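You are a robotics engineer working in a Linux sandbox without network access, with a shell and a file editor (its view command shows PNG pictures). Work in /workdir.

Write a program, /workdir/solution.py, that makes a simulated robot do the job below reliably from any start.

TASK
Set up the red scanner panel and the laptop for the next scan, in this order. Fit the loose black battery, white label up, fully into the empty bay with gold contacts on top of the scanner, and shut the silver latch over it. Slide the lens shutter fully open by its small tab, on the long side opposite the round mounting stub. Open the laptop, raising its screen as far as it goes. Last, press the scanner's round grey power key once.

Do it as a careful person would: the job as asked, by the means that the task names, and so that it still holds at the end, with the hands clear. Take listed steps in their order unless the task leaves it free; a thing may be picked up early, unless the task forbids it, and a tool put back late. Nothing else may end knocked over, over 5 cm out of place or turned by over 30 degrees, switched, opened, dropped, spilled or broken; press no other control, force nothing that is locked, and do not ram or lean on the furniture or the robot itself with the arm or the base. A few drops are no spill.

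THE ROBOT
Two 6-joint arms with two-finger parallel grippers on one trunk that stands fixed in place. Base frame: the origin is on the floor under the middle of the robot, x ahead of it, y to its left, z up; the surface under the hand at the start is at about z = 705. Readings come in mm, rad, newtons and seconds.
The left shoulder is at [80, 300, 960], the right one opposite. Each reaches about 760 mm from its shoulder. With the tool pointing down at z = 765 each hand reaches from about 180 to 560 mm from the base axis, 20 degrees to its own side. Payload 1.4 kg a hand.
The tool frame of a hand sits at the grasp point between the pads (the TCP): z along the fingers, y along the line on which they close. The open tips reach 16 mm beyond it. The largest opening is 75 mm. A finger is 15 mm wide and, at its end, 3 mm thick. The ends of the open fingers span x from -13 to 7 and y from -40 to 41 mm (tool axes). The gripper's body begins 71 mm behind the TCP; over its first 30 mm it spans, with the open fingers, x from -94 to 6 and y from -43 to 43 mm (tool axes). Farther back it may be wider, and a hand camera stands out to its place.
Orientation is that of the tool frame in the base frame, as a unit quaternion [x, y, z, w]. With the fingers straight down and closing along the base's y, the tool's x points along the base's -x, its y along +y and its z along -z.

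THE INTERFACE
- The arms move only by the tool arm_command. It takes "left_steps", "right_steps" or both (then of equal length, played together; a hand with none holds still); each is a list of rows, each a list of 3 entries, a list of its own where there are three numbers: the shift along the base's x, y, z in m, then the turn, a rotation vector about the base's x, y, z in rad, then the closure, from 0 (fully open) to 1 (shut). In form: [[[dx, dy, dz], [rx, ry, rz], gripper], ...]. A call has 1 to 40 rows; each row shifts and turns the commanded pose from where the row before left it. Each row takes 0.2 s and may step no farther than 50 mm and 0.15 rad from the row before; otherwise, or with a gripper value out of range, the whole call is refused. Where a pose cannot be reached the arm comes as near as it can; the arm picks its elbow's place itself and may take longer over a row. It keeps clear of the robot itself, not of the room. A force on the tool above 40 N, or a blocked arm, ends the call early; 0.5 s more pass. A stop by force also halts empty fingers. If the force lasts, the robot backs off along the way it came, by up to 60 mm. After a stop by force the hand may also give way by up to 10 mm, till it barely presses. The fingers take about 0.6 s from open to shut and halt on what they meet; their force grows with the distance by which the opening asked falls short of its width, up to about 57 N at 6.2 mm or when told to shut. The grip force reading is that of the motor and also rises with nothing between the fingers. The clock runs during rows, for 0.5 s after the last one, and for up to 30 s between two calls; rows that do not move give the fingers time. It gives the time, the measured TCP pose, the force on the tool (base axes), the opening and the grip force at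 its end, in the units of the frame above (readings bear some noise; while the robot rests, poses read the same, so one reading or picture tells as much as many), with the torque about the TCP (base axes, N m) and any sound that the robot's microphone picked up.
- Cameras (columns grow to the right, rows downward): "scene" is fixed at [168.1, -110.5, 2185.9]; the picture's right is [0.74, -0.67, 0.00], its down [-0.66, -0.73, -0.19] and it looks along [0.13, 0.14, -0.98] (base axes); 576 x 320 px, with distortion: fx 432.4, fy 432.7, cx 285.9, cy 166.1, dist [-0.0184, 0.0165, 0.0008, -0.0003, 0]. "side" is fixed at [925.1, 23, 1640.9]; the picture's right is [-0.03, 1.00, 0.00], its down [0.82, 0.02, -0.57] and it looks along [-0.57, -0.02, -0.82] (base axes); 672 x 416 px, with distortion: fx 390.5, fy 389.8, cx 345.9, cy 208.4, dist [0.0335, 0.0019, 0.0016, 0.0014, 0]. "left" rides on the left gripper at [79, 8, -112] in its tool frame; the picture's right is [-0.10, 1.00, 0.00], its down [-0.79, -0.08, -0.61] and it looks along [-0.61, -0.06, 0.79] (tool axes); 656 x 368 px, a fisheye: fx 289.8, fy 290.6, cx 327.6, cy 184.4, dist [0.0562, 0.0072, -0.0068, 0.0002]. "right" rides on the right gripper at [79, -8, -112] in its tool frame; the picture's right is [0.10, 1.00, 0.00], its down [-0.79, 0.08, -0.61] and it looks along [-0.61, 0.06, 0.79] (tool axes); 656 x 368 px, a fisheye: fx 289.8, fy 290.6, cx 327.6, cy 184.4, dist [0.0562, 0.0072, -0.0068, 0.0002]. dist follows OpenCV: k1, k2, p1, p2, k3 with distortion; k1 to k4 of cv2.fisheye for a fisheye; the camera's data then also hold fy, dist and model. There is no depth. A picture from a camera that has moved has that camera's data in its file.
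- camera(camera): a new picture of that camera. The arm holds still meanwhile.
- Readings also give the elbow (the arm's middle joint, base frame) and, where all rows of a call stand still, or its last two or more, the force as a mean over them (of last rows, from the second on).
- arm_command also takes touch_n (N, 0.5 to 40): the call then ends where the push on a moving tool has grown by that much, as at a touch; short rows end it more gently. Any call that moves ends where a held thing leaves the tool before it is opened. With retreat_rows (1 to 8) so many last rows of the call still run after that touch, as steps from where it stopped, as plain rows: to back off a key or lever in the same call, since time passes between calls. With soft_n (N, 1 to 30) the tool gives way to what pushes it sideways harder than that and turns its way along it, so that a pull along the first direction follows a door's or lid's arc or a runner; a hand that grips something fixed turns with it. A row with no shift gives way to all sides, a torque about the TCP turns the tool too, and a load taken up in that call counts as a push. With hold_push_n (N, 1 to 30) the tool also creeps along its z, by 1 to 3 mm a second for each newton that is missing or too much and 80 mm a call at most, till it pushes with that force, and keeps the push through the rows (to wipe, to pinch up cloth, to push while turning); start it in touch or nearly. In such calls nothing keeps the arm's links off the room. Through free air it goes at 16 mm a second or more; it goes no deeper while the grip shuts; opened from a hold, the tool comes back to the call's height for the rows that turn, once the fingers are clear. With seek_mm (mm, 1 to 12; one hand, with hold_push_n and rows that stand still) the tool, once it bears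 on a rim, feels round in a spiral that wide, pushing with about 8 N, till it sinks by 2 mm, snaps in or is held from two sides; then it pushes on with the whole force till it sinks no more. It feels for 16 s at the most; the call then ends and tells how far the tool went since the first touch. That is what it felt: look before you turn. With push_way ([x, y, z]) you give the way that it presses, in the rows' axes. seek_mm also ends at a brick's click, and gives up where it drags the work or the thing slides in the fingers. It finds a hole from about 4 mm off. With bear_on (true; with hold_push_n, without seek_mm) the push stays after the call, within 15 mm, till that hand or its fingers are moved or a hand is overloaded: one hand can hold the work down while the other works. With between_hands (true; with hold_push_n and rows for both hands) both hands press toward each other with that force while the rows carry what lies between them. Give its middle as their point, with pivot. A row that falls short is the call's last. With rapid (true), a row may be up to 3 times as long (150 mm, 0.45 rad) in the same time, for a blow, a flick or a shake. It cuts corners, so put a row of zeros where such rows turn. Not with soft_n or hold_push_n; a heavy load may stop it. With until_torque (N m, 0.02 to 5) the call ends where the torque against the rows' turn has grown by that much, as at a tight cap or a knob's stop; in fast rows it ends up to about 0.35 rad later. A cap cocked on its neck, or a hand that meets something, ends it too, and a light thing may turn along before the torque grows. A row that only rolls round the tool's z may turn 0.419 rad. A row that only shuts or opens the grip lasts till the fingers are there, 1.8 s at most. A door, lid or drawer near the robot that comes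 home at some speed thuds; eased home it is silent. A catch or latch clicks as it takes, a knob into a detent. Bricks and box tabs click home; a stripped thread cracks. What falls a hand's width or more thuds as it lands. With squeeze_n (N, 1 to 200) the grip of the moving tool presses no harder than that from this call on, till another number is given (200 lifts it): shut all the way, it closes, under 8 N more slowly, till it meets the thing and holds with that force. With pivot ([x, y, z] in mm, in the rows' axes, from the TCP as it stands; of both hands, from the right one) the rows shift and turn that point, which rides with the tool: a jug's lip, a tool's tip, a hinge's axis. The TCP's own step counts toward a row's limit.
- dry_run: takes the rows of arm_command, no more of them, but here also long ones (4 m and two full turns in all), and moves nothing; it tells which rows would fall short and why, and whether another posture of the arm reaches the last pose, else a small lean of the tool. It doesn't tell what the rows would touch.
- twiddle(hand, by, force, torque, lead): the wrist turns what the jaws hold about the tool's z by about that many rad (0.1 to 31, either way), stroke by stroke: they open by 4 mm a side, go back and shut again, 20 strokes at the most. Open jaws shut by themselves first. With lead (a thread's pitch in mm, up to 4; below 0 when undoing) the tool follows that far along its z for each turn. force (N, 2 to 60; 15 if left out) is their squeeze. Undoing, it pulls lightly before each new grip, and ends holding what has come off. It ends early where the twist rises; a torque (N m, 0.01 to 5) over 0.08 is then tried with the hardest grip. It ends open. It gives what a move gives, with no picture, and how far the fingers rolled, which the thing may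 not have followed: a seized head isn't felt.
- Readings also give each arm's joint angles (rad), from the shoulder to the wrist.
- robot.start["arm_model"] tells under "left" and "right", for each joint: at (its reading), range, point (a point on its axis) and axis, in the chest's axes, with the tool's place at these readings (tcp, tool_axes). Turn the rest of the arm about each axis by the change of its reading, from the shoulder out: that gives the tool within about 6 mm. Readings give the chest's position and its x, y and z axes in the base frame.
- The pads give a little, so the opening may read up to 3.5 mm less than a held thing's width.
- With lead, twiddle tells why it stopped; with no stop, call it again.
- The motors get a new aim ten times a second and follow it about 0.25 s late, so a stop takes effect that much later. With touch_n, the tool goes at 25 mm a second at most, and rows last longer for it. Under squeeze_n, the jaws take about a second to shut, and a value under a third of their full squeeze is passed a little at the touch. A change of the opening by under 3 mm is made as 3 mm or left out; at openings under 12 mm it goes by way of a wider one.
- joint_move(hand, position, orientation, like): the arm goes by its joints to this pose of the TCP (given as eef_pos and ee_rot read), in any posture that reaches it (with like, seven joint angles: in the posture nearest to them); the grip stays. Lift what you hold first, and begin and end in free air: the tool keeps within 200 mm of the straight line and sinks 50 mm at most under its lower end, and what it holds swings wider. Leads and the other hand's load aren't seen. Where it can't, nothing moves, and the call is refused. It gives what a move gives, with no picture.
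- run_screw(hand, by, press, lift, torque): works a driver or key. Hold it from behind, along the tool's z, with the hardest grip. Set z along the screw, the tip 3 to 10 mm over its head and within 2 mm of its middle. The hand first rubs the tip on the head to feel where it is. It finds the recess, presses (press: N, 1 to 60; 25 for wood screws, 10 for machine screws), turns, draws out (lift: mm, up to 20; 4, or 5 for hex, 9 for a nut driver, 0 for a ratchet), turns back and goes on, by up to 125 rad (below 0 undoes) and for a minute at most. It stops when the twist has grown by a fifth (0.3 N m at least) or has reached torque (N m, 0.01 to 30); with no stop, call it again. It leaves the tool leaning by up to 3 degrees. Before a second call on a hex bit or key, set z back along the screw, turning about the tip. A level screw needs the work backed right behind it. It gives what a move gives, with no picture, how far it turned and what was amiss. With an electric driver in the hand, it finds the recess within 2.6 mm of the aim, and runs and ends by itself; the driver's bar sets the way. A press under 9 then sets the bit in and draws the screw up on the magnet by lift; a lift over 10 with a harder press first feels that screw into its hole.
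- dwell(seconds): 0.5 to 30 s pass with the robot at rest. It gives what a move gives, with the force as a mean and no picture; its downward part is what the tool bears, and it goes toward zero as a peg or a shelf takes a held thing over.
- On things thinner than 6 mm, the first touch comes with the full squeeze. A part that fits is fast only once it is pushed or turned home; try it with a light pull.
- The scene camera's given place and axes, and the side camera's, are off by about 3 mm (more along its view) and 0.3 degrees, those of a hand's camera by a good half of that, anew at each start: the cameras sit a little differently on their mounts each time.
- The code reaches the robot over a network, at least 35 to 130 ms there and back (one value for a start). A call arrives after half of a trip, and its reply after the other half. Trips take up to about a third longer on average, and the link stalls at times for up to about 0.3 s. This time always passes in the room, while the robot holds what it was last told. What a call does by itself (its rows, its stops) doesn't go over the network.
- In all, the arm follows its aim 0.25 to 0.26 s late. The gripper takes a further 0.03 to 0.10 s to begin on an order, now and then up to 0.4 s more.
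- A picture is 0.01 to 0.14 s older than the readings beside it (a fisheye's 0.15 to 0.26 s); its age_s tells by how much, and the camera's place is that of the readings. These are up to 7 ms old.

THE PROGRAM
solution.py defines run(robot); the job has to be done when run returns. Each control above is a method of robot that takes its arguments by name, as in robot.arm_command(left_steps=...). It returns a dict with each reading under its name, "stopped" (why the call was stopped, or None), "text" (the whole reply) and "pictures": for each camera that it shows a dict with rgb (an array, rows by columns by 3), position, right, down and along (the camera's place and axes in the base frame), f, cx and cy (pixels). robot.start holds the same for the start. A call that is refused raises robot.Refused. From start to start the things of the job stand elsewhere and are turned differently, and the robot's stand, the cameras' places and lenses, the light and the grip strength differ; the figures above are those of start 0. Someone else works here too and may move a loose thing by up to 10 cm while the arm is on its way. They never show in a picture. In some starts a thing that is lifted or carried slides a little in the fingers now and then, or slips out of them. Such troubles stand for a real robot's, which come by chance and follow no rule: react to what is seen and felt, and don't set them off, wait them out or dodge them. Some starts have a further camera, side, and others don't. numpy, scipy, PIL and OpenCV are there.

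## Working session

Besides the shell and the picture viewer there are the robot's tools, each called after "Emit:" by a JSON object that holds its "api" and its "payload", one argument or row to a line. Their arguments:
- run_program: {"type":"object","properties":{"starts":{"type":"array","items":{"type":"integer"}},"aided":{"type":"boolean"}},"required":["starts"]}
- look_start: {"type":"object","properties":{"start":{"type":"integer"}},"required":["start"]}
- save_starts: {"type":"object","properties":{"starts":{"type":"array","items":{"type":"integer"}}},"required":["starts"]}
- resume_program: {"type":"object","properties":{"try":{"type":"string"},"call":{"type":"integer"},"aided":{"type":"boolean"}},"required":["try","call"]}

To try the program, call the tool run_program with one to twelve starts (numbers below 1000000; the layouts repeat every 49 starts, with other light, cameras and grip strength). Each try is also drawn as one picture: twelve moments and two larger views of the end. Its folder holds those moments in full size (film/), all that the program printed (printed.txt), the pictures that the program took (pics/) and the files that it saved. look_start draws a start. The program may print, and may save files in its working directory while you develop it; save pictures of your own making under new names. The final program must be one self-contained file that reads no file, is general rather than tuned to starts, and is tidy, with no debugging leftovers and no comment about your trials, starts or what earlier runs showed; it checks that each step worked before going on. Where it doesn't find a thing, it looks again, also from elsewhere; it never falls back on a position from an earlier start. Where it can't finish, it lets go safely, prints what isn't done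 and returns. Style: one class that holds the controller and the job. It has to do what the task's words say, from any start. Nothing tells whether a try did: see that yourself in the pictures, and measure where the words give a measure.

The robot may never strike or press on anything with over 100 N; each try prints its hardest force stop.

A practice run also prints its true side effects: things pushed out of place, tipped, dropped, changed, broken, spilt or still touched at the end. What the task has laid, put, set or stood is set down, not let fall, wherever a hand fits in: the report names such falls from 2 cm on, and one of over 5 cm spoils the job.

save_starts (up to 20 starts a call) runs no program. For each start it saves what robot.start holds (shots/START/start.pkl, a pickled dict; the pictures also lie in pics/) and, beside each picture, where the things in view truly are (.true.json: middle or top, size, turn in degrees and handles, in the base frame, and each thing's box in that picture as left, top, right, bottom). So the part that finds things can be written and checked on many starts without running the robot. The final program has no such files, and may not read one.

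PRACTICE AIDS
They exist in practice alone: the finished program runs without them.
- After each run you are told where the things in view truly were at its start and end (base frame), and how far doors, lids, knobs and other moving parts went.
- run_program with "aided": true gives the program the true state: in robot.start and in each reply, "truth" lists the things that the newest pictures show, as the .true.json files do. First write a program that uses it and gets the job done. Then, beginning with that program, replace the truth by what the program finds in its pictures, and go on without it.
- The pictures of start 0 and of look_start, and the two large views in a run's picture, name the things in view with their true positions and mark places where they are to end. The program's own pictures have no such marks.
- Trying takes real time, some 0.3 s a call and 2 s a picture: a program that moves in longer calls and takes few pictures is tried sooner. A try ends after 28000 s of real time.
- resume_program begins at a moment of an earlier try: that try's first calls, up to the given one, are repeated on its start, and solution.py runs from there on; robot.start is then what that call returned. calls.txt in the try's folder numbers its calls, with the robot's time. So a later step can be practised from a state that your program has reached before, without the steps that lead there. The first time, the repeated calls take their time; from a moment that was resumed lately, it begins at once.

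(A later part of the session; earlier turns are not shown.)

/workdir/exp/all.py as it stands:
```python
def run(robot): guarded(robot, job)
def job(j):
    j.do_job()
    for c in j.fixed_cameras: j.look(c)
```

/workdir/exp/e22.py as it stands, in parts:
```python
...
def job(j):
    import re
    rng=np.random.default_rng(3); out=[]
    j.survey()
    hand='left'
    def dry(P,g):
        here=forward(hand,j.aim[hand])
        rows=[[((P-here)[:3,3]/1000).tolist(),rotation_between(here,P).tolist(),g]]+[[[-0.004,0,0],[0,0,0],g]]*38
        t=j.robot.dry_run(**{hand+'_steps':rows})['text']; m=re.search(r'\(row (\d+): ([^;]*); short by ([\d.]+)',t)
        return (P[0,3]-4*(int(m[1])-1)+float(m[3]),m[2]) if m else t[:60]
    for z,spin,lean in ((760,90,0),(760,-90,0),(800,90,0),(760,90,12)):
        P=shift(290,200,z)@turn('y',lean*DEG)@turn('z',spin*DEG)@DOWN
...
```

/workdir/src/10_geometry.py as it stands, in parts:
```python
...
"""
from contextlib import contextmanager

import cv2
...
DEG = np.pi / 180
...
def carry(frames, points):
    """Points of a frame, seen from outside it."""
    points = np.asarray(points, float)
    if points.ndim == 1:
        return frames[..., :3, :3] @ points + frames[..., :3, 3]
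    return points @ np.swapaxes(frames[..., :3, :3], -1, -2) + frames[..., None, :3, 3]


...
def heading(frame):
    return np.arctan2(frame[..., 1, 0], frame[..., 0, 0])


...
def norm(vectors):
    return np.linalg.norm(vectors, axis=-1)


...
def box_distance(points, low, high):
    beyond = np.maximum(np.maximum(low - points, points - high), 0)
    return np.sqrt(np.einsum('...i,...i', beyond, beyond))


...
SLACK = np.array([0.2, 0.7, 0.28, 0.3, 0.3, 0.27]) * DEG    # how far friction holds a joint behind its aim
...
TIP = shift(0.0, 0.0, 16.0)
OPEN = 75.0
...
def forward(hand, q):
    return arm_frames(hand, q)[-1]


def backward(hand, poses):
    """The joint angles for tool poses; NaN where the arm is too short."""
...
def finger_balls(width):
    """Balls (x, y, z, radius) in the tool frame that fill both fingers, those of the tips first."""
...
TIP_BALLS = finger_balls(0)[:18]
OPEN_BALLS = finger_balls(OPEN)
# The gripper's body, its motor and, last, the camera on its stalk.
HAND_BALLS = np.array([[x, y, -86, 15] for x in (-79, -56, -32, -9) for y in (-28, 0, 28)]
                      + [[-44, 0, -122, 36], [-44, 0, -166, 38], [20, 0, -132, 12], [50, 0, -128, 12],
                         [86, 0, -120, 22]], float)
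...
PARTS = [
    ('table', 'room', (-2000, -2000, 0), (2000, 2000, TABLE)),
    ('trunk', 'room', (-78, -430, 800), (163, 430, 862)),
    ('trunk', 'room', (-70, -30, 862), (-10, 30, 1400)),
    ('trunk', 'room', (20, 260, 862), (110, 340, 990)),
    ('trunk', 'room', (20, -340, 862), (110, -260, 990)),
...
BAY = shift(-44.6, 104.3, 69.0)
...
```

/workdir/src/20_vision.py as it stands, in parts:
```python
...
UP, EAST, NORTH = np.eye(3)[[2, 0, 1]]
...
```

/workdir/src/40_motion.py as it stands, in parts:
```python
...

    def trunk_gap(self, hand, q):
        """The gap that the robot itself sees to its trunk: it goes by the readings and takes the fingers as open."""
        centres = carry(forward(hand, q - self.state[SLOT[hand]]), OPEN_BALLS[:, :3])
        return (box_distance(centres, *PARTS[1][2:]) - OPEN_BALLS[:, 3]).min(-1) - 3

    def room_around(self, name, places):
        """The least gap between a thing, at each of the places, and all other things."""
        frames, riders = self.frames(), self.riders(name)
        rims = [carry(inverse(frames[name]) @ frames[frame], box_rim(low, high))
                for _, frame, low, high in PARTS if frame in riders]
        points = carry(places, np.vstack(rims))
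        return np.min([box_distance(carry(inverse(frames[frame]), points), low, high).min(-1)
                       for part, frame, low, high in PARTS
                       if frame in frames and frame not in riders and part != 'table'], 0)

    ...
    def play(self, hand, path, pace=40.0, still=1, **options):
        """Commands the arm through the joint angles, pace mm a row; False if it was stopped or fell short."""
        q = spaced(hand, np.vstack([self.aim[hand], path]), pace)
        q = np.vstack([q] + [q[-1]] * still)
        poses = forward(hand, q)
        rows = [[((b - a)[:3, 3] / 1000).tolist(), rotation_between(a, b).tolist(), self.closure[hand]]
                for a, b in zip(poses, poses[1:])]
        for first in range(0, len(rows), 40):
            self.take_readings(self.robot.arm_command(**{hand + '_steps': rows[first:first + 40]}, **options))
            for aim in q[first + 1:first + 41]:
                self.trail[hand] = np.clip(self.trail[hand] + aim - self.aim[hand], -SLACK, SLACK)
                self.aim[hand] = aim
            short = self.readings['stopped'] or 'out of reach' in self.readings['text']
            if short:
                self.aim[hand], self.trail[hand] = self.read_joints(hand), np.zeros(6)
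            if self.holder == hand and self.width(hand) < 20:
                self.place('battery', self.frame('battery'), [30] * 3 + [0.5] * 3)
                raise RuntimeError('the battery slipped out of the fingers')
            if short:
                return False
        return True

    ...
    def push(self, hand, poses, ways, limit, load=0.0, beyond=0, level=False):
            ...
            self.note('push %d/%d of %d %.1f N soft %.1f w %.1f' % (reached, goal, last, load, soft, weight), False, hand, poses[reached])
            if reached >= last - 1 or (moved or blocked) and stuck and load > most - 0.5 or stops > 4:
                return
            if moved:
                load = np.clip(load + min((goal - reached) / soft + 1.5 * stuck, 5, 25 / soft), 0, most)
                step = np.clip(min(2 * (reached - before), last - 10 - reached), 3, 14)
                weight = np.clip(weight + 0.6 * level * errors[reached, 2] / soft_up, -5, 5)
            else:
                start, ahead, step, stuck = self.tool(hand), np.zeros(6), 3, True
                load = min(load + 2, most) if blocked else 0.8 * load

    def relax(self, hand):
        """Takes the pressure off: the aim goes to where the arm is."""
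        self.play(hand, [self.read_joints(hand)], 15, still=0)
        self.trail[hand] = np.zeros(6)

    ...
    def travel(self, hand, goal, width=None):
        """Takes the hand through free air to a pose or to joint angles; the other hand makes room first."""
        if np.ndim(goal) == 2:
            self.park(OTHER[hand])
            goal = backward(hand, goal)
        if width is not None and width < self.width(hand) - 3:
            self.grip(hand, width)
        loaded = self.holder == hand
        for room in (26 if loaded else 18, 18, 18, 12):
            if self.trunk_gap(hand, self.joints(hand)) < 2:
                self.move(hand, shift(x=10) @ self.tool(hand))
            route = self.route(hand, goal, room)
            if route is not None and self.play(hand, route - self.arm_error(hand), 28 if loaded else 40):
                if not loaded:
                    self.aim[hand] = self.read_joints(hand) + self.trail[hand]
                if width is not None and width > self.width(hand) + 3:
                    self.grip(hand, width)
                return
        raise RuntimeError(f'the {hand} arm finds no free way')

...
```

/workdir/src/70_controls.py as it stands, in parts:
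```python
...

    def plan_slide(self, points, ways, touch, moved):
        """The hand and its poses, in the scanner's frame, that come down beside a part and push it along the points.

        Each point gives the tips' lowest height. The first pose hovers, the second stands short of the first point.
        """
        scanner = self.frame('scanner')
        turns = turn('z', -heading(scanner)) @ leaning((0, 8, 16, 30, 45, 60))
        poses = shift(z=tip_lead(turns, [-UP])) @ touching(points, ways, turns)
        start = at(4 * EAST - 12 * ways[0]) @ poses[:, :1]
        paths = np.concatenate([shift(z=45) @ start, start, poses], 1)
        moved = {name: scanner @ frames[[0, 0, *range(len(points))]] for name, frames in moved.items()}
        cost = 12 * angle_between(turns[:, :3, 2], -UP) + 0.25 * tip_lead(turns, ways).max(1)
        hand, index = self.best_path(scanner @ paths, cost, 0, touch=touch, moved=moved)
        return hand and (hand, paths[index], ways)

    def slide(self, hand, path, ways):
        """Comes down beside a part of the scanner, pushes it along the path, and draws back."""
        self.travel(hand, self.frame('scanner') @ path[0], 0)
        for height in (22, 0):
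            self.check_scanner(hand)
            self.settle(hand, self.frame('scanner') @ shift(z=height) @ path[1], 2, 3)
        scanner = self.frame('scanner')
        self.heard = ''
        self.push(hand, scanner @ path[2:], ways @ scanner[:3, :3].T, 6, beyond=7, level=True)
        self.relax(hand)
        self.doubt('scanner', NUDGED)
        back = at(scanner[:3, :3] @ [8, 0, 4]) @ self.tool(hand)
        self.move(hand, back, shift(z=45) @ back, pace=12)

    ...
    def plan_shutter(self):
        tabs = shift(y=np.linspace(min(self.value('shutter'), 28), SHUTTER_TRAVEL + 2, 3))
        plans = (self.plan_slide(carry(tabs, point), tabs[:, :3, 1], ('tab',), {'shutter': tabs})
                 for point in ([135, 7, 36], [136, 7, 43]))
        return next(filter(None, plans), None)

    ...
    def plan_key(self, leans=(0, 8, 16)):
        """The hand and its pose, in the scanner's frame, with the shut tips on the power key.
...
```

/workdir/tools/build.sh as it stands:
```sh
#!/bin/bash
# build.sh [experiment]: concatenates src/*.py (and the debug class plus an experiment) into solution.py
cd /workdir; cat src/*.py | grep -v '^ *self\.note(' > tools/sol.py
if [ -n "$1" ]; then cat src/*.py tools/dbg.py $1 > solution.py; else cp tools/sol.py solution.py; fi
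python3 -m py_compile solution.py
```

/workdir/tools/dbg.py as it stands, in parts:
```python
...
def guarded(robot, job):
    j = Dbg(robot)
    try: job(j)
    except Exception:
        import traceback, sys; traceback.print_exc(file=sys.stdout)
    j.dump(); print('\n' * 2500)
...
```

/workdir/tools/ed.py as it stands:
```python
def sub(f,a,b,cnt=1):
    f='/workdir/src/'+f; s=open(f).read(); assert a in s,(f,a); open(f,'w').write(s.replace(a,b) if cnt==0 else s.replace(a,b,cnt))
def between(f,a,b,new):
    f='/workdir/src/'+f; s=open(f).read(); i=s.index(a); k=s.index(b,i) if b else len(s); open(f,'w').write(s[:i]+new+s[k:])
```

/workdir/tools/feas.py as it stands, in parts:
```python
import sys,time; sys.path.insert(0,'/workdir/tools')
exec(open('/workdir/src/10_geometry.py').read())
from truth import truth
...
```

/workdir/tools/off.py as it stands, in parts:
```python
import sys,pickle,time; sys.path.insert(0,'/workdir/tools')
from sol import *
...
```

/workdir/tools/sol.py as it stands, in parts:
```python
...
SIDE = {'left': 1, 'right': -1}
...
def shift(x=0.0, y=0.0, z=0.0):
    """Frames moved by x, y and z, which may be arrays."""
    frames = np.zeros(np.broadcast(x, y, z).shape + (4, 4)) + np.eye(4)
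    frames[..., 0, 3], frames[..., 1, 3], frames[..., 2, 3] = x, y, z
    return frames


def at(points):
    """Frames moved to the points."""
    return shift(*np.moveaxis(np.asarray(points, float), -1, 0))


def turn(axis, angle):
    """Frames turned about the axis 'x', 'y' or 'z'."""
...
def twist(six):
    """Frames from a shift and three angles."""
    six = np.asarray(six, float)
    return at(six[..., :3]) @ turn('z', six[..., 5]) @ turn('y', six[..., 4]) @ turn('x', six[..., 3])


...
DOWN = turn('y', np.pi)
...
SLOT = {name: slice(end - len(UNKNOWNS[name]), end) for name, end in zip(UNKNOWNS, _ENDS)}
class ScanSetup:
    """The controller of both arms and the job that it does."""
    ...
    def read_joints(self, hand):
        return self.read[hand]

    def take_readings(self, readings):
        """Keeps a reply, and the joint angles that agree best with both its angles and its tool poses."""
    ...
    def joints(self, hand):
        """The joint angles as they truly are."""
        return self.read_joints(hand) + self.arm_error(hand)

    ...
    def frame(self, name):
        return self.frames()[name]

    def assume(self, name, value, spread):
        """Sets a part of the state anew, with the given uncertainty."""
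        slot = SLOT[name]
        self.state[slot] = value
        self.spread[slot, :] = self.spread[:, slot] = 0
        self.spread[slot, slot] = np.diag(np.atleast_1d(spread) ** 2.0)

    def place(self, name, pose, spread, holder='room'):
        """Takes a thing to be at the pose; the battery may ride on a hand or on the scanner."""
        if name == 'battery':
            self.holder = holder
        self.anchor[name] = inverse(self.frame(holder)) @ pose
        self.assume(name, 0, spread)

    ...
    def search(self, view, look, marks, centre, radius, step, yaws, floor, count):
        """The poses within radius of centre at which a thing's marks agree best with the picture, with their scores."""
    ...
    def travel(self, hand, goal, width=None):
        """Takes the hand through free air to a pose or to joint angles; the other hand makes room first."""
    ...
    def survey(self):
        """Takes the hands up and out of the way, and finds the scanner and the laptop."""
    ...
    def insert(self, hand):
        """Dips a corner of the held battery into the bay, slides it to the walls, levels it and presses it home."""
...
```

```bash
cd /workdir; tools/pr 053_start5 330 | grep -v '  see'
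```

```text
/workdir/runs/053_start5
open 760 90 0 (np.float64(226.0), "the arm would meet the robot's body") (np.float64(226.0), "the arm would meet the robot's body")
shut (np.float64(205.0), "the arm would meet the robot's body") (np.float64(205.0), "the arm would meet the robot's body")
  aim x 238 [239.4, 199.9, 759.4] [2.8, 1.0, -0.6] None [] gap 12.9
  aim x 233 [234.9, 199.3, 759.7] [3.0, -0.4, -1.8] None [] gap 8.3
  aim x 228 [228.8, 200.0, 759.4] [2.5, 0.9, -1.6] None [] gap 2.5
  aim x 223 [224.1, 199.6, 758.8] [2.6, 0.4, -1.8] None [] gap -2.2
  aim x 218 [219.2, 200.2, 758.8] [2.4, 1.3, -0.9] None [] gap -7.2
  aim x 213 [214.6, 199.8, 758.6] [1.5, 1.0, -1.0] None [] gap -12.0
  aim x 208 [210.3, 198.6, 759.5] [2.2, 0.6, 0.0] None [] gap -14.7
  aim x 203 [207.0, 199.1, 759.7] [2.2, 1.5, -0.7] None [] gap -14.7
  aim x 198 [207.0, 199.1, 759.7] [1.6, 0.9, -2.3] None ["left hand out of reach, approached as far as the arm can: row 1 (row 1: the arm would meet the robot's body; short by 5.0 mm and 0.0 rad)"] gap -14.7
  step [0, 0.008, 0] [207.1, 199.3, 759.6] None ["left hand out of reach, approached as far as the arm can: row 1 (row 1: the arm would meet the robot's body; short by 7.0 mm and 0.0 rad)"]
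  step [0, 0, 0.008] [206.7, 200.1, 767.0] None []
  step [0, 0, 0.03] [206.6, 199.9, 795.8] None []
  step [0.01, 0, 0] [214.3, 199.5, 796.7] None []
  step [0.05, 0, 0] [266.4, 199.9, 796.2] None []
open 760 -90 0 (np.float64(226.0), "the arm would meet the robot's body") (np.float64(226.0), "the arm would meet the robot's body")
shut (np.float64(205.0), "the arm would meet the robot's body") (np.float64(205.0), "the arm would meet the robot's body")
  aim x 242 [242.0, 202.1, 759.8] [3.2, -0.9, -1.7] None [] gap 16.0
  aim x 237 [237.2, 200.8, 760.8] [3.2, -0.9, -2.9] None [] gap 11.1
  aim x 232 [231.8, 201.7, 760.2] [3.2, -1.8, -2.3] None [] gap 5.9
  aim x 227 [227.4, 201.3, 761.4] [1.3, -0.3, -1.7] None [] gap 1.2
  aim x 222 [222.3, 202.2, 761.7] [2.5, -1.3, -1.3] None [] gap -3.7
  aim x 217 [217.2, 202.7, 761.0] [3.2, -1.0, -1.1] None [] gap -8.8
  aim x 212 [211.2, 203.2, 760.4] [2.2, -0.7, -1.4] None [] gap -14.7
  aim x 207 [206.6, 202.5, 761.1] [3.7, -1.7, -3.0] None [] gap -14.7
  aim x 202 [206.6, 202.6, 761.1] [2.7, -0.9, -1.8] None ["left hand out of reach, approached as far as the arm can: row 1 (row 1: the arm would meet the robot's body; short by 5.0 mm and 0.0 rad)"] gap -14.7
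  step [0, 0.008, 0] [207.0, 207.6, 761.7] None []
  step [0, 0, 0.008] [207.5, 208.1, 768.3] None []
  step [0, 0, 0.03] [207.5, 208.1, 768.3] None ["left hand out of reach, approached as far as the arm can: row 1 (row 1: the arm would meet the robot's body; short by 31.0 mm and 0.0 rad)"]
  step [0.01, 0, 0] [214.5, 209.7, 769.5] None []
  step [0.05, 0, 0] [266.8, 206.0, 770.6] None []
open 800 90 0 (np.float64(226.0), "the arm would meet the robot's body") (np.float64(226.0), "the arm would meet the robot's body")
shut (np.float64(189.0), "the arm would meet the robot's body") (np.float64(189.0), "the arm would meet the robot's body")
  aim x 243 [242.5, 204.7, 796.8] [3.0, 0.2, -2.4] None [] gap 14.9
  aim x 238 [237.4, 204.8, 796.6] [1.2, 1.0, -0.5] None [] gap 9.7
  aim x 233 [232.0, 205.5, 795.8] [3.0, 0.3, -0.3] None [] gap 4.5
  aim x 228 [228.0, 204.8, 796.3] [2.1, 0.7, -0.8] None [] gap 0.5
  aim x 223 [223.5, 204.7, 796.4] [2.5, -0.2, -0.7] None [] gap -4.1
  aim x 218 [219.1, 204.3, 796.8] [4.6, 1.5, -1.6] None [] gap -8.8
  aim x 213 [214.0, 203.9, 796.4] [3.8, 1.6, -2.3] None [] gap -13.8
  aim x 208 [208.6, 203.7, 796.6] [3.8, 1.1, -0.9] None [] gap -14.7
  aim x 203 [203.8, 204.1, 796.9] [2.8, 1.5, 1.3] None [] gap -14.7
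  aim x 198 [200.1, 203.8, 796.8] [3.5, 0.3, -0.6] None [] gap -14.7
  aim x 193 [200.1, 203.9, 796.8] [3.0, 0.4, -0.3] None ["left hand out of reach, approached as far as the arm can: row 1 (row 1: the arm would meet the robot's body; short by 4.0 mm and 0.0 rad)"] gap -14.7
  step [0, 0.008, 0] [200.2, 204.6, 797.1] None ["left hand out of reach, approached as far as the arm can: row 1 (row 1: the arm would meet the robot's body; short by 7.0 mm and 0.0 rad)"]
  step [0, 0, 0.008] [194.1, 206.3, 802.0] None []
  step [0, 0, 0.03] [196.8, 206.2, 835.3] None []
  step [0.01, 0, 0] [205.4, 206.1, 835.3] None []
  step [0.05, 0, 0] [256.8, 205.9, 834.9] None []
open 760 90 12 (np.float64(210.0), "the arm would meet the robot's body") (np.float64(210.0), "the arm would meet the robot's body")
shut (np.float64(189.0), "the arm would meet the robot's body") (np.float64(189.0), "the arm would meet the robot's body")
  aim x 239 [242.6, 200.8, 758.7] [2.9, 1.0, 0.1] None [] gap 29.2
  aim x 234 [237.2, 200.6, 759.2] [1.3, -0.2, -2.2] None [] gap 23.6
  aim x 229 [232.4, 200.6, 759.0] [3.7, 1.1, -2.4] None [] gap 18.8
  aim x 224 [227.7, 200.8, 758.6] [3.3, 1.7, -1.9] None [] gap 14.1
  aim x 219 [221.2, 201.8, 758.3] [3.2, 0.9, -2.0] None [] gap 7.7
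  aim x 214 [216.9, 201.6, 758.3] [2.1, 0.5, -1.6] None [] gap 3.3
  aim x 209 [211.7, 201.2, 758.5] [2.7, 1.4, -1.3] None [] gap -1.7
  aim x 204 [207.4, 201.0, 759.2] [2.3, 1.0, -1.3] None [] gap -6.2
  aim x 199 [201.4, 200.8, 759.5] [2.5, 0.8, -1.8] None [] gap -12.2
  aim x 194 [196.1, 200.0, 759.5] [1.1, -0.8, 0.6] None [] gap -14.7
  aim x 189 [192.0, 200.6, 759.6] [1.8, 0.8, -1.8] None [] gap -14.7
  aim x 184 [191.9, 200.6, 759.6] [2.8, 0.7, -0.3] None ["left hand out of reach, approached as far as the arm can: row 1 (row 1: the arm would meet the robot's body; short by 4.0 mm and 0.0 rad)"] gap -14.7
  step [0, 0.008, 0] [192.0, 205.7, 759.3] None []
  step [0, 0, 0.008] [190.7, 205.8, 766.8] None []
  step [0, 0, 0.03] [189.6, 206.5, 796.0] None []
  step [0.01, 0, 0] [200.7, 206.3, 797.2] None []
  step [0.05, 0, 0] [249.9, 204.5, 799.8] None []
```

```bash
cd /workdir; cat > exp/e23.py <<'E'
def run(robot): guarded(robot, job)
def job(j):
    j.survey(); hand='right'
    def go(tag,rows):
        r=j.robot.arm_command(right_steps=rows); t=r['t']-j.readings['t']; j.take_readings(r)
        print(tag,'dt %.1f'%t,r['right_eef_pos'],r['right_ee_rot'],r['right_ft_force'],r['stopped'],[l for l in r['text'].split('\n') if 'reach' in l or 'command' in l])
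    z=[0,0,0]
    j.travel(hand,shift(480,-330,900)@DOWN,0)
    go('still',[[z,z,1]])
    go('out and back',[[[0.03,0,0],z,1]]*8+[[[-0.03,0,0],z,1]]*8)
    go('still',[[z,z,1]])
    go('back 90',[[[-0.03,0,0],z,1]]*3)
    j.aim[hand]=j.read_joints(hand); j.travel(hand,shift(400,-330,900)@DOWN,0)
    go('still',[[z,z,1]])
    go('roll and back',[[z,[0,0,0.14],1]]*19+[[z,[0,0,-0.14],1]]*19)
    go('still',[[z,z,1]])
    j.aim[hand]=j.read_joints(hand); j.travel(hand,shift(300,-330,760)@turn('z',np.pi/2)@DOWN,0)
    go('still',[[z,z,1]])
    go('body and back',[[[-0.04,0,0],z,1]]*4+[[[0.04,0,0],z,1]]*4)
    go('still',[[z,z,1]])
    go('body',[[[-0.04,0,0],z,1]]*4)
    go('back 40',[[[0.04,0,0],z,1]])
    j.aim[hand]=j.read_joints(hand); j.travel(hand,shift(250,-330,740)@turn('z',np.pi/2)@DOWN,0)
    go('press table',[[[0,0,-0.012],z,1]]*3)
    go('body',[[[-0.02,0,0],z,1]]*4)
    go('still',[[z,z,1]]*3)
    go('up 10',[[[0,0,0.01],z,1]])
    go('up 10',[[[0.002,0,0.01],z,1]])
    go('up 10',[[[0.002,0,0.01],z,1]])
E
tools/build.sh exp/e23.py
```

```text
(no output)
```

Emit:
{"api": "run_program", "payload": {
  "starts": [11],
  "aided": true
}}

```text
start 11: the program ran to its end; ended at 35 s after 29 calls; force stops 5, the hardest at 49 N; side effects: scanner is still touched; picture: runs/054_start11/film.png
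truly, at the start (base frame, mm): red scanner panel middle [299.0, -149.0, 755.0], turned -26.0 degrees; battery latch middle [312.0, -97.0, 811.0], turned to 90.0 degrees (shut 0.0, open 90.0); lens shutter middle [407.0, -216.0, 742.0], slid to 0.0 (shut 0.0, open 34.0); laptop lid middle [687.0, 90.0, 815.0], turned to 30.0 degrees (shut 0.0, open 110.0); scanner power key middle [211.0, -242.0, 775.0], slid to -0.0 (shut 0.0, open 2.0); scanner scan key middle [228.0, -206.0, 775.0], slid to -0.0 (shut 0.0, open 2.0); battery pack middle [250.0, 150.0, 720.0], turned -90.0 degrees; laptop space key middle [648.0, 146.0, 738.0], slid to -0.0 (shut 0.0, open 2.0); laptop escape key middle [738.0, 266.0, 738.0], slid to -0.0 (shut 0.0, open 2.0); laptop middle [664.0, 118.0, 725.0], turned -87.0 degrees; laptop cord middle [566.0, 381.0, 540.0]; laptop enter key middle [692.0, 10.0, 738.0], slid to -0.0 (shut 0.0, open 2.0)
truly, at the end (base frame, mm): red scanner panel middle [299.0, -149.0, 755.0], turned -26.0 degrees; battery latch middle [312.0, -97.0, 811.0], turned to 90.0 degrees (shut 0.0, open 90.0); lens shutter middle [407.0, -216.0, 742.0], slid to 0.0 (shut 0.0, open 34.0); laptop lid middle [687.0, 90.0, 815.0], turned to 30.0 degrees (shut 0.0, open 110.0); scanner power key middle [211.0, -242.0, 775.0], slid to -0.0 (shut 0.0, open 2.0); scanner scan key middle [228.0, -206.0, 775.0], slid to -0.0 (shut 0.0, open 2.0)
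truly, parts that move: battery latch turns from 0 (shut) to 90 (open) degrees: 90 at the start, 90 to 90 on the way, 90 at the end; lens shutter slides from 0 (shut) to 34 (open) mm: 0 at the start, 0 to 0 on the way, 0 at the end; laptop lid turns from 0 (shut) to 110 (open) degrees: 30 at the start, 30 to 30 on the way, 30 at the end; scanner power key slides from 0 (shut) to 2 (open) mm: -0 at the start, -0 to -0 on the way, -0 at the end; scanner scan key slides from 0 (shut) to 2 (open) mm: -0 at the start, -0 to -0 on the way, -0 at the end; laptop space key slides from 0 (shut) to 2 (open) mm: -0 at the start, -0 to -0 on the way, -0 at the end; laptop escape key slides from 0 (shut) to 2 (open) mm: -0 at the start, -0 to -0 on the way, -0 at the end; laptop enter key slides from 0 (shut) to 2 (open) mm: -0 at the start, -0 to -0 on the way, -0 at the end
```

```bash
cd /workdir; tools/pr 054_start11 420 | grep -v '  see'
```

```text
/workdir/runs/054_start11
still dt 0.8 [482.7, -332.1, 902.1] [0.005, 1.0, -0.001, 0.004] [-6.1, -0.8, -1.9] None []
out and back dt 0.9 [547.1, -335.7, 906.8] [0.004, 0.997, -0.006, 0.083] [-17.8, 0.7, -5.9] None ['right hand out of reach, approached as far as the arm can: row 2 (row 2: joint 4 at its end (1 is at the shoulder); short by 28.0 mm and 0.0 rad)']
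still dt 0.8 [552.4, -335.8, 900.3] [0.004, 0.996, -0.006, 0.088] [-16.6, 1.3, -6.2] None []
back 90 dt 1.1 [420.7, -329.8, 894.8] [0.001, 1.0, -0.001, -0.01] [8.8, 0.2, 0.3] None []
still dt 0.7 [402.4, -330.5, 902.2] [-0.003, 1.0, -0.002, 0.007] [5.2, -0.1, 1.0] None []
roll and back dt 3.8 [402.6, -327.6, 902.0] [0.861, -0.509, -0.013, -0.004] [4.0, -0.7, 0.0] None ['right hand out of reach, approached as far as the arm can: row 16 (row 16: joint 6 at its end (1 is at the shoulder); short by 1.0 mm and 0.14 rad)']
still dt 0.8 [402.5, -327.6, 901.9] [0.861, -0.509, -0.013, -0.004] [4.6, -0.3, -0.3] None []
  !! right 24.8 stopped in row 6 (right hand): the force on the tool passed its limit at 40 N (the readings are from after the stop); the commanded pose is now the measured one 
still dt 0.8 [332.9, -329.4, 788.7] [0.711, -0.701, 0.046, -0.028] [-2.3, 3.6, 27.8] None []
body and back dt 1.3 [311.4, -326.4, 793.8] [0.703, -0.686, 0.132, -0.129] [7.9, 1.7, 12.3] None ["right hand out of reach, approached as far as the arm can: row 3 (row 3: the arm would meet the robot's body; short by 27.0 mm and 0.0 rad)"]
still dt 0.7 [310.9, -326.2, 793.8] [0.705, -0.685, 0.132, -0.129] [8.1, 0.7, 12.0] None []
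body dt 0.8 [310.9, -326.2, 793.8] [0.705, -0.685, 0.132, -0.129] [7.6, -0.2, 12.3] None ["right hand out of reach, approached as far as the arm can: row 1 (row 1: the arm would meet the robot's body; short by 39.0 mm and 0.0 rad)"]
back 40 dt 0.7 [313.2, -328.1, 788.7] [0.712, -0.692, 0.093, -0.077] [-3.9, 2.0, 27.4] None []
  !! right 31.1 stopped in row 2 (right hand): the force on the tool passed its limit at 45 N (the readings are from after the stop); the commanded pose is now the measured one 
  !! right 32.6 stopped in row 5 (right hand): the force on the tool passed its limit at 49 N (the readings are from after the stop); the commanded pose is now the measured one 
  !! right 34.0 stopped in row 4 (right hand): the force on the tool passed its limit at 40 N (the readings are from after the stop); the commanded pose is now the measured one 
  !! right 35.4 stopped in row 5 (right hand): the force on the tool passed its limit at 44 N (the readings are from after the stop); the commanded pose is now the measured one 
Traceback (most recent call last):
  File "solution.py", line 2026, in guarded
    try: job(j)
         ~~~^^^
  File "solution.py", line 2063, in job
    j.aim[hand]=j.read_joints(hand); j.travel(hand,shift(250,-330,740)@turn('z',np.pi/2)@DOWN,0)
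                                     ~~~~~~~~^^^^^^^^^^^^^^^^^^^^^^^^^^^^^^^^^^^^^^^^^^^^^^^^^^^
  File "solution.py", line 1109, in travel
    raise RuntimeError(f'the {hand} arm finds no free way')
RuntimeError: the right arm finds no free way
```

```bash
cd /workdir; python3 - <<'E'
import sys; sys.path.insert(0,'/workdir/tools')
from ed import *
sub('10_geometry.py','''OPEN_BALLS = finger_balls(OPEN)
''','')
sub('10_geometry.py','''from contextlib import contextmanager
''','''import re
from contextlib import contextmanager
''')
between('40_motion.py','    def trunk_gap(','    def room_around','''    def trunk_gap(self, hand, q):
        """The gap between the gripper and the trunk as the robot sees it, which refuses to close that gap."""
        centres = carry(forward(hand, q - self.state[SLOT[hand]]), HAND_BALLS[:, :3])
        return (box_distance(centres, *PARTS[1][2:]) - HAND_BALLS[:, 3]).min(-1) - 4

''')
between('40_motion.py','''            for aim in q[first + 1:first + 41]:''','''            if self.holder == hand and self.width''','''            short = re.search(r'out of reach.*?row (\\d+).*?short by ([\\d.]+) mm', self.readings['text'])
            aims = q[first + 1:first + 41]
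            if short:
                row = first + int(short[1])
                left = min(float(short[2]) / (norm((poses[row] - poses[row - 1])[:3, 3]) + 1e-6), 1)
                aims = [*q[first + 1:row], q[row] + left * (q[row - 1] - q[row])]
            for aim in aims:
                self.trail[hand] = np.clip(self.trail[hand] + aim - self.aim[hand], -SLACK, SLACK)
                self.aim[hand] = aim
            if self.readings['stopped']:
                self.aim[hand], self.trail[hand] = self.read_joints(hand), np.zeros(6)
''')
sub('40_motion.py','''            if short:
                return False''','''            if short or self.readings['stopped']:
                return False''')
sub('40_motion.py','''            else:
                start, ahead, step, stuck''','''            else:
                self.relax(hand)
                start, ahead, step, stuck''')
sub('40_motion.py','''self.joints(hand)) < 2:''','''self.joints(hand)) < 0:''')
sub('70_controls.py',"([135, 7, 36], [136, 7, 43])","([135, 7, 36], [136, 7, 43], [138, 7, 45])")
E
sed -n '/def play/,/def grip/p' src/40_motion.py
sed -i "s/extra = \[l for l in s.readings\['text'\].split('\\\\n') if l.split(':')\[0\] not in s.readings and l.strip()\]/extra = [l for l in s.readings['text'].split('\\\\n') if (l.split(':')[0] not in s.readings or 'reach' in l) and l.strip()]/" tools/dbg.py; grep -n "extra =" tools/dbg.py
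tools/build.sh; tools/py <<'E'
from plans import *
for s in (1,3,4,31,46,9,13,20,21,25,26,37,40,48):
    j=job(s); j.place('battery',j.frame('scanner')@BAY,[1]*6,'scanner'); j.assume('latch',np.pi/2,0.1)
    S=j.frame('scanner'); o='%d tab at %s heading %.0f'%(s,carry(S,[135,11,36]).round(),heading(S)/DEG)
    p=j.plan_shutter()
    if not p: print(o,'none'); continue
    hand,path,_=p; q=backward(hand,S@path)
    print(o,'%s z%s x%s tip %s trunk %s'%(hand,path[2][:3,2].round(2),path[2][:3,0].round(2),(path[2]@TIP)[:3,3].round(),ScanSetup.trunk_gap(j,hand,q).round()))
E
```

```text
    def play(self, hand, path, pace=40.0, still=1, **options):
        """Commands the arm through the joint angles, pace mm a row; False if it was stopped or fell short."""
        q = spaced(hand, np.vstack([self.aim[hand], path]), pace)
        q = np.vstack([q] + [q[-1]] * still)
        poses = forward(hand, q)
        rows = [[((b - a)[:3, 3] / 1000).tolist(), rotation_between(a, b).tolist(), self.closure[hand]]
                for a, b in zip(poses, poses[1:])]
        for first in range(0, len(rows), 40):
            self.take_readings(self.robot.arm_command(**{hand + '_steps': rows[first:first + 40]}, **options))
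            short = re.search(r'out of reach.*?row (\d+).*?short by ([\d.]+) mm', self.readings['text'])
            aims = q[first + 1:first + 41]
            if short:
                row = first + int(short[1])
                left = min(float(short[2]) / (norm((poses[row] - poses[row - 1])[:3, 3]) + 1e-6), 1)
                aims = [*q[first + 1:row], q[row] + left * (q[row - 1] - q[row])]
            for aim in aims:
                self.trail[hand] = np.clip(self.trail[hand] + aim - self.aim[hand], -SLACK, SLACK)
                self.aim[hand] = aim
            if self.readings['stopped']:
                self.aim[hand], self.trail[hand] = self.read_joints(hand), np.zeros(6)
            if self.holder == hand and self.width(hand) < 20:
                self.place('battery', self.frame('battery'), [30] * 3 + [0.5] * 3)
                raise RuntimeError('the battery slipped out of the fingers')
            if short or self.readings['stopped']:
                return False
        return True

    def grip(self, hand, width, **options):
31:        extra = [l for l in s.readings['text'].split('\n') if (l.split(':')[0] not in s.readings or 'reach' in l) and l.strip()]
1 tab at [258.  23. 741.] heading 108 right z[-0.09  0.1  -0.99] x[-0.99  0.05  0.1 ] tip [135.   4.  37.] trunk [55. 52. 42. 25.  8.]
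3 tab at [204.  42. 741.] heading 147 right z[ 0.12  0.08 -0.99] x[-0.06  1.    0.07] tip [136.   1.  44.] trunk [37. 11.  9.  4.  1.]
4 tab at [ 216. -116.  741.] heading -169 right z[ 0.05 -0.13 -0.99] x[ 0.19  0.97 -0.12] tip [136.  -2.  44.] trunk [23.  3.  9. 13. 16.]
31 tab at [ 213. -172.  741.] heading -163 right z[ 0.08 -0.12 -0.99] x[ 0.05 -0.99  0.12] tip [136. -11.  44.] trunk [22.  4. 11. 17. 22.]
46 tab at [ 223. -120.  741.] heading -172 left z[ 0.  0. -1.] x[-0.14 -0.99 -0.  ] tip [135.  -9.  36.] trunk [16.  4. 10. 12. 15.]
9 tab at [ 225. -168.  741.] heading 179 right z[ 0. -0. -1.] x[-0.02  1.   -0.  ] tip [135.   0.  36.] trunk [21. 11. 15. 15. 14.]
13 tab at [272.  10. 741.] heading 118 left z[-0.39  0.31 -0.87] x[-0.05  0.93  0.35] tip [135.   1.  38.] trunk [76. 49. 41. 28. 15.]
20 tab at [ 242. -157.  741.] heading 157 right z[-0.11  0.08 -0.99] x[-0.13  0.99  0.1 ] tip [135.   0.  37.] trunk [38. 31. 30. 24. 18.]
21 tab at [337. 117. 741.] heading 90 left z[-0.12  0.07 -0.99] x[0.   1.   0.07] tip [135.   1.  37.] trunk [111.  96.  84.  66.  49.]
25 tab at [336.  64. 741.] heading 91 left z[-0.12  0.07 -0.99] x[0.02 1.   0.07] tip [135.   1.  37.] trunk [109.  94.  83.  65.  48.]
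26 tab at [ 245. -182.  741.] heading -140 right z[-0.13 -0.05 -0.99] x[-0.42 -0.9   0.1 ] tip [135. -10.  37.] trunk [15.  7. 17. 27. 38.]
37 tab at [232. -23. 741.] heading 147 right z[-0.19  0.2  -0.96] x[-0.2   0.95  0.24] tip [135.   1.  37.] trunk [34. 26. 23. 16.  8.]
40 tab at [477. -21. 741.] heading 29 right z[ 0. -0. -1.] x[-0.02  1.   -0.  ] tip [135.   0.  36.] trunk [265. 260. 250. 242. 233.]
48 tab at [ 303. -240.  741.] heading -98 right z[-0.1   0.09 -0.99] x[-0.99 -0.06  0.1 ] tip [135.   3.  37.] trunk [ 58.  56.  68.  86. 104.]
```

```bash
cd /workdir; python3 - <<'E'
import sys; sys.path.insert(0,'/workdir/tools')
from ed import *
sub('70_controls.py',"def plan_slide(self, points, ways, touch, moved):","def plan_slide(self, points, ways, touch, moved, aside=0):")
sub('70_controls.py',"at(4 * EAST - 12 * ways[0])","at(aside * EAST - 12 * ways[0])")
between('70_controls.py',"        plans = (self.plan_slide(carry(tabs, point)","        return next(filter(None, plans)","""        plans = (self.plan_slide(carry(tabs, [x, 7, z]), tabs[:, :3, 1], ('tab',), {'shutter': tabs}, aside)
                 for x, z, aside in ((135, 36, 3.5), (136, 43, 2.5), (138, 45, 0)))
""")
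E
tools/build.sh; tools/py <<'E'
from plans import *
R=np.random.default_rng(0)
for s in (3,4,31,46,9,26,37,20,1):
  o=str(s)
  for k in range(14):
    j=job(s); j.place('scanner',j.frame('scanner')@twist(R.normal(0,1,6)*[2,2,1,0,0,0.01]),[1]*6)
    for h in SIDE: j.state[SLOT[h]]=R.normal(0,1,6)*[1,1,1.2,2.2,2.2,2.2]*DEG
    j.place('battery',j.frame('scanner')@BAY,[1]*6,'scanner'); j.assume('latch',np.pi/2,0.1)
    p=j.plan_shutter(); o+=' %s%.0f'%(p[0][0],(p[1][2]@TIP)[0,3]) if p else ' none'
    o+='' if j.plan_key() else '(nokey)'
  print(o,flush=True)
E
sed -n 186,198p src/20_vision.py
```

```text
3 l136 l136 r136 r136 r136 r136 r136 l136 l136 l136 r136 r136 l135 l136
4 r136 l136 l136 r136 r136 r136 l135 r136 r136 r136 r136 r136 r136 r136
31 r136 r136 r136 r136 l138 r136 l138 l138 r136 r138 r136 r136 r136 r136
46 l135 r136 l135 l135 l135 l135 l135 l135 l135 l135 l135 r136 l135 r136
9 r135 r135 r135 l135 r135 r135 r135 r135 r135 r135 r135 r135 r135 r135
26 r135 r135 r135 r135 r135 r135 r135 r135 r135 r135 r135 r135 r135 r135
37 r135 r135 r135 r135 r135 r135 r135 r135 r135 r135 r135 r135 r135 r135
20 r135 r135 r135 r135 r135 r135 r135 r135 r135 r135 r135 r135 r135 r135
1 r135 l135 l135 r135 l135 r135 r135 l135 l135 r135 r135 r135 l135 r135
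    enter, leave = np.minimum(a, b).max(-1), np.maximum(a, b).min(-1)
    return (enter < leave) & (enter > 0) & (leave < 1)


# What the filter holds, and how uncertain each value is at first.
UNKNOWNS = {'scanner': [0] * 6, 'laptop': [0] * 6, 'battery': [0] * 6, 'latch': [0], 'shutter': [0], 'lid': [0],
            'scene mount': [3, 3, 5] + [0.005] * 3, 'side mount': [3, 3, 5] + [0.005] * 3}
NUDGED = [1.5, 1.5, 1, 0.012, 0.012, 0.01]    # how far a push may have shifted or tipped the scanner
PLAY = np.array([0.003, 0.003, 0.004, 0.008, 0.008, 0.008])
for _hand in SIDE:
    UNKNOWNS.update({_hand: [0.035] * 6, _hand + ' play': list(PLAY), _hand + ' mount': [1.5] * 3 + [0.003] * 3})
_ENDS = np.cumsum([len(spread) for spread in UNKNOWNS.values()])
SLOT = {name: slice(end - len(UNKNOWNS[name]), end) for name, end in zip(UNKNOWNS, _ENDS)}
```

```bash
cd /workdir; tools/allplans 8 17 18 27 29 34 36 47 3 4 31 46 | cut -c1-400; tools/build.sh exp/all.py
```

```text
 3 l20
 4 l-10>stop r-10 | lid l[-180 -219]@-60>[ 12 -19 8]=0.5
 8 r0 | tab r[-105 0]@132>[-33 58 -25]=1.5f[205 319](9s) | back r[-121 0]@-21>[34 7 -8]=0.7f[139 240] r[-105 0]@-156>[10 -1 -3]=0.2f[178 255]
17 far[0 1 0] r-10>stop | bay l[126 11]@-20>[112 -68 -23]=2.6f[147 208](38s) r0 | back r[126 45]@150>[ 34 -12 11]=0.8f[239 261] l[ 123 -136]@166>[ 7 -7 -1]=0.2f[252 260]
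18 far[0 1 0] r40>stop | bay r[126 11]@-20>[ 173 -144 -40]=4.4f[172 225](35s) r-10>stop r0 | back r[126 45]@150>[ 98 -57 1]=2.3f[239 286] r[126 45]@135>[ 33 -20 31]=1.2f[183 292] r[ 123 -136]@166>[-12 -26 12]=0.7f[210 283] l[ -20 -160]@90>[-16 0 8]=0.4f[244 307]
27 far[1 0 0] r40>stop | bay r[-105 0]@156>[-133 124 -38]=3.8f[142 205](14s) r40 | back r[-121 0]@-14>[-24 26 -18]=0.9f[252 266] r[ -68 -120]@-14>[ 8 13 1]=0.3f[245 278]
29 far[0 1 0] r-30>stop | bay l[126 11]@-30>[ 67 -57 -20]=1.7f[137 223](102s) r10>stop r40 | tab l[126 11]@20>[229 -37 -5]=4.6f[147 200](25s) | back l[ 123 -136]@166>[157 22 -45]=3.4f[123 250] r[ 25 160]@-104>[ 61 -60 -26]=1.6f[122 218] l[126 45]@150>[ 9 -11 -1]=0.3f[240 283]
31 l0>stop r-10 | lid l[-180 -219]@-90>[ 6 -45 14]=1.1(7s) | back l[-172 -284]@90>[-0 2 0]=0.0
34 far[1 1 0] r-10>stop | bay r[126 11]@-40>[ 69 -118 -39]=2.6f[248 263](9s) r0 | back l[ 123 -136]@166>[ 50 -84 -56]=2.2f[251 278] r[-20 160]@-104>[ 20 -99 -45]=1.9f[235 235] r[126 45]@135>[-13 -7 -5]=0.3f[199 292]
36 r-30 | tab r[126 11]@10>[98 20 3]=2.0f[252 290](39s) | back r[ 123 -136]@-166>[ 53 17 -25]=1.3f[200 299] r[-20 160]@-104>[ 31 -18 -12]=0.7f[207 278] r[126 45]@150>[10 -2 -3]=0.2f[248 299]
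46 l0>stop r-10 | lid l[-180 -219]@-90>[ 6 -45 14]=1.1(7s) | back l[-172 -284]@90>[-0 2 0]=0.0
47 far[0 1 0] r40>stop | bay r[126 11]@-20>[118 -74 -24]=2.7f[171 228](315s) r0>stop r-30 | tab r[126 11]@20>[224 -73 -14]=4.7f[194 227](31s) | back r[126 45]@150>[120 -26 26]=2.6f[214 279] l[ 123 -136]@166>[ 43 -20 -7]=0.9f[257 271] r[126 45]@150>[15 -3 4]=0.3f[274 288]
```

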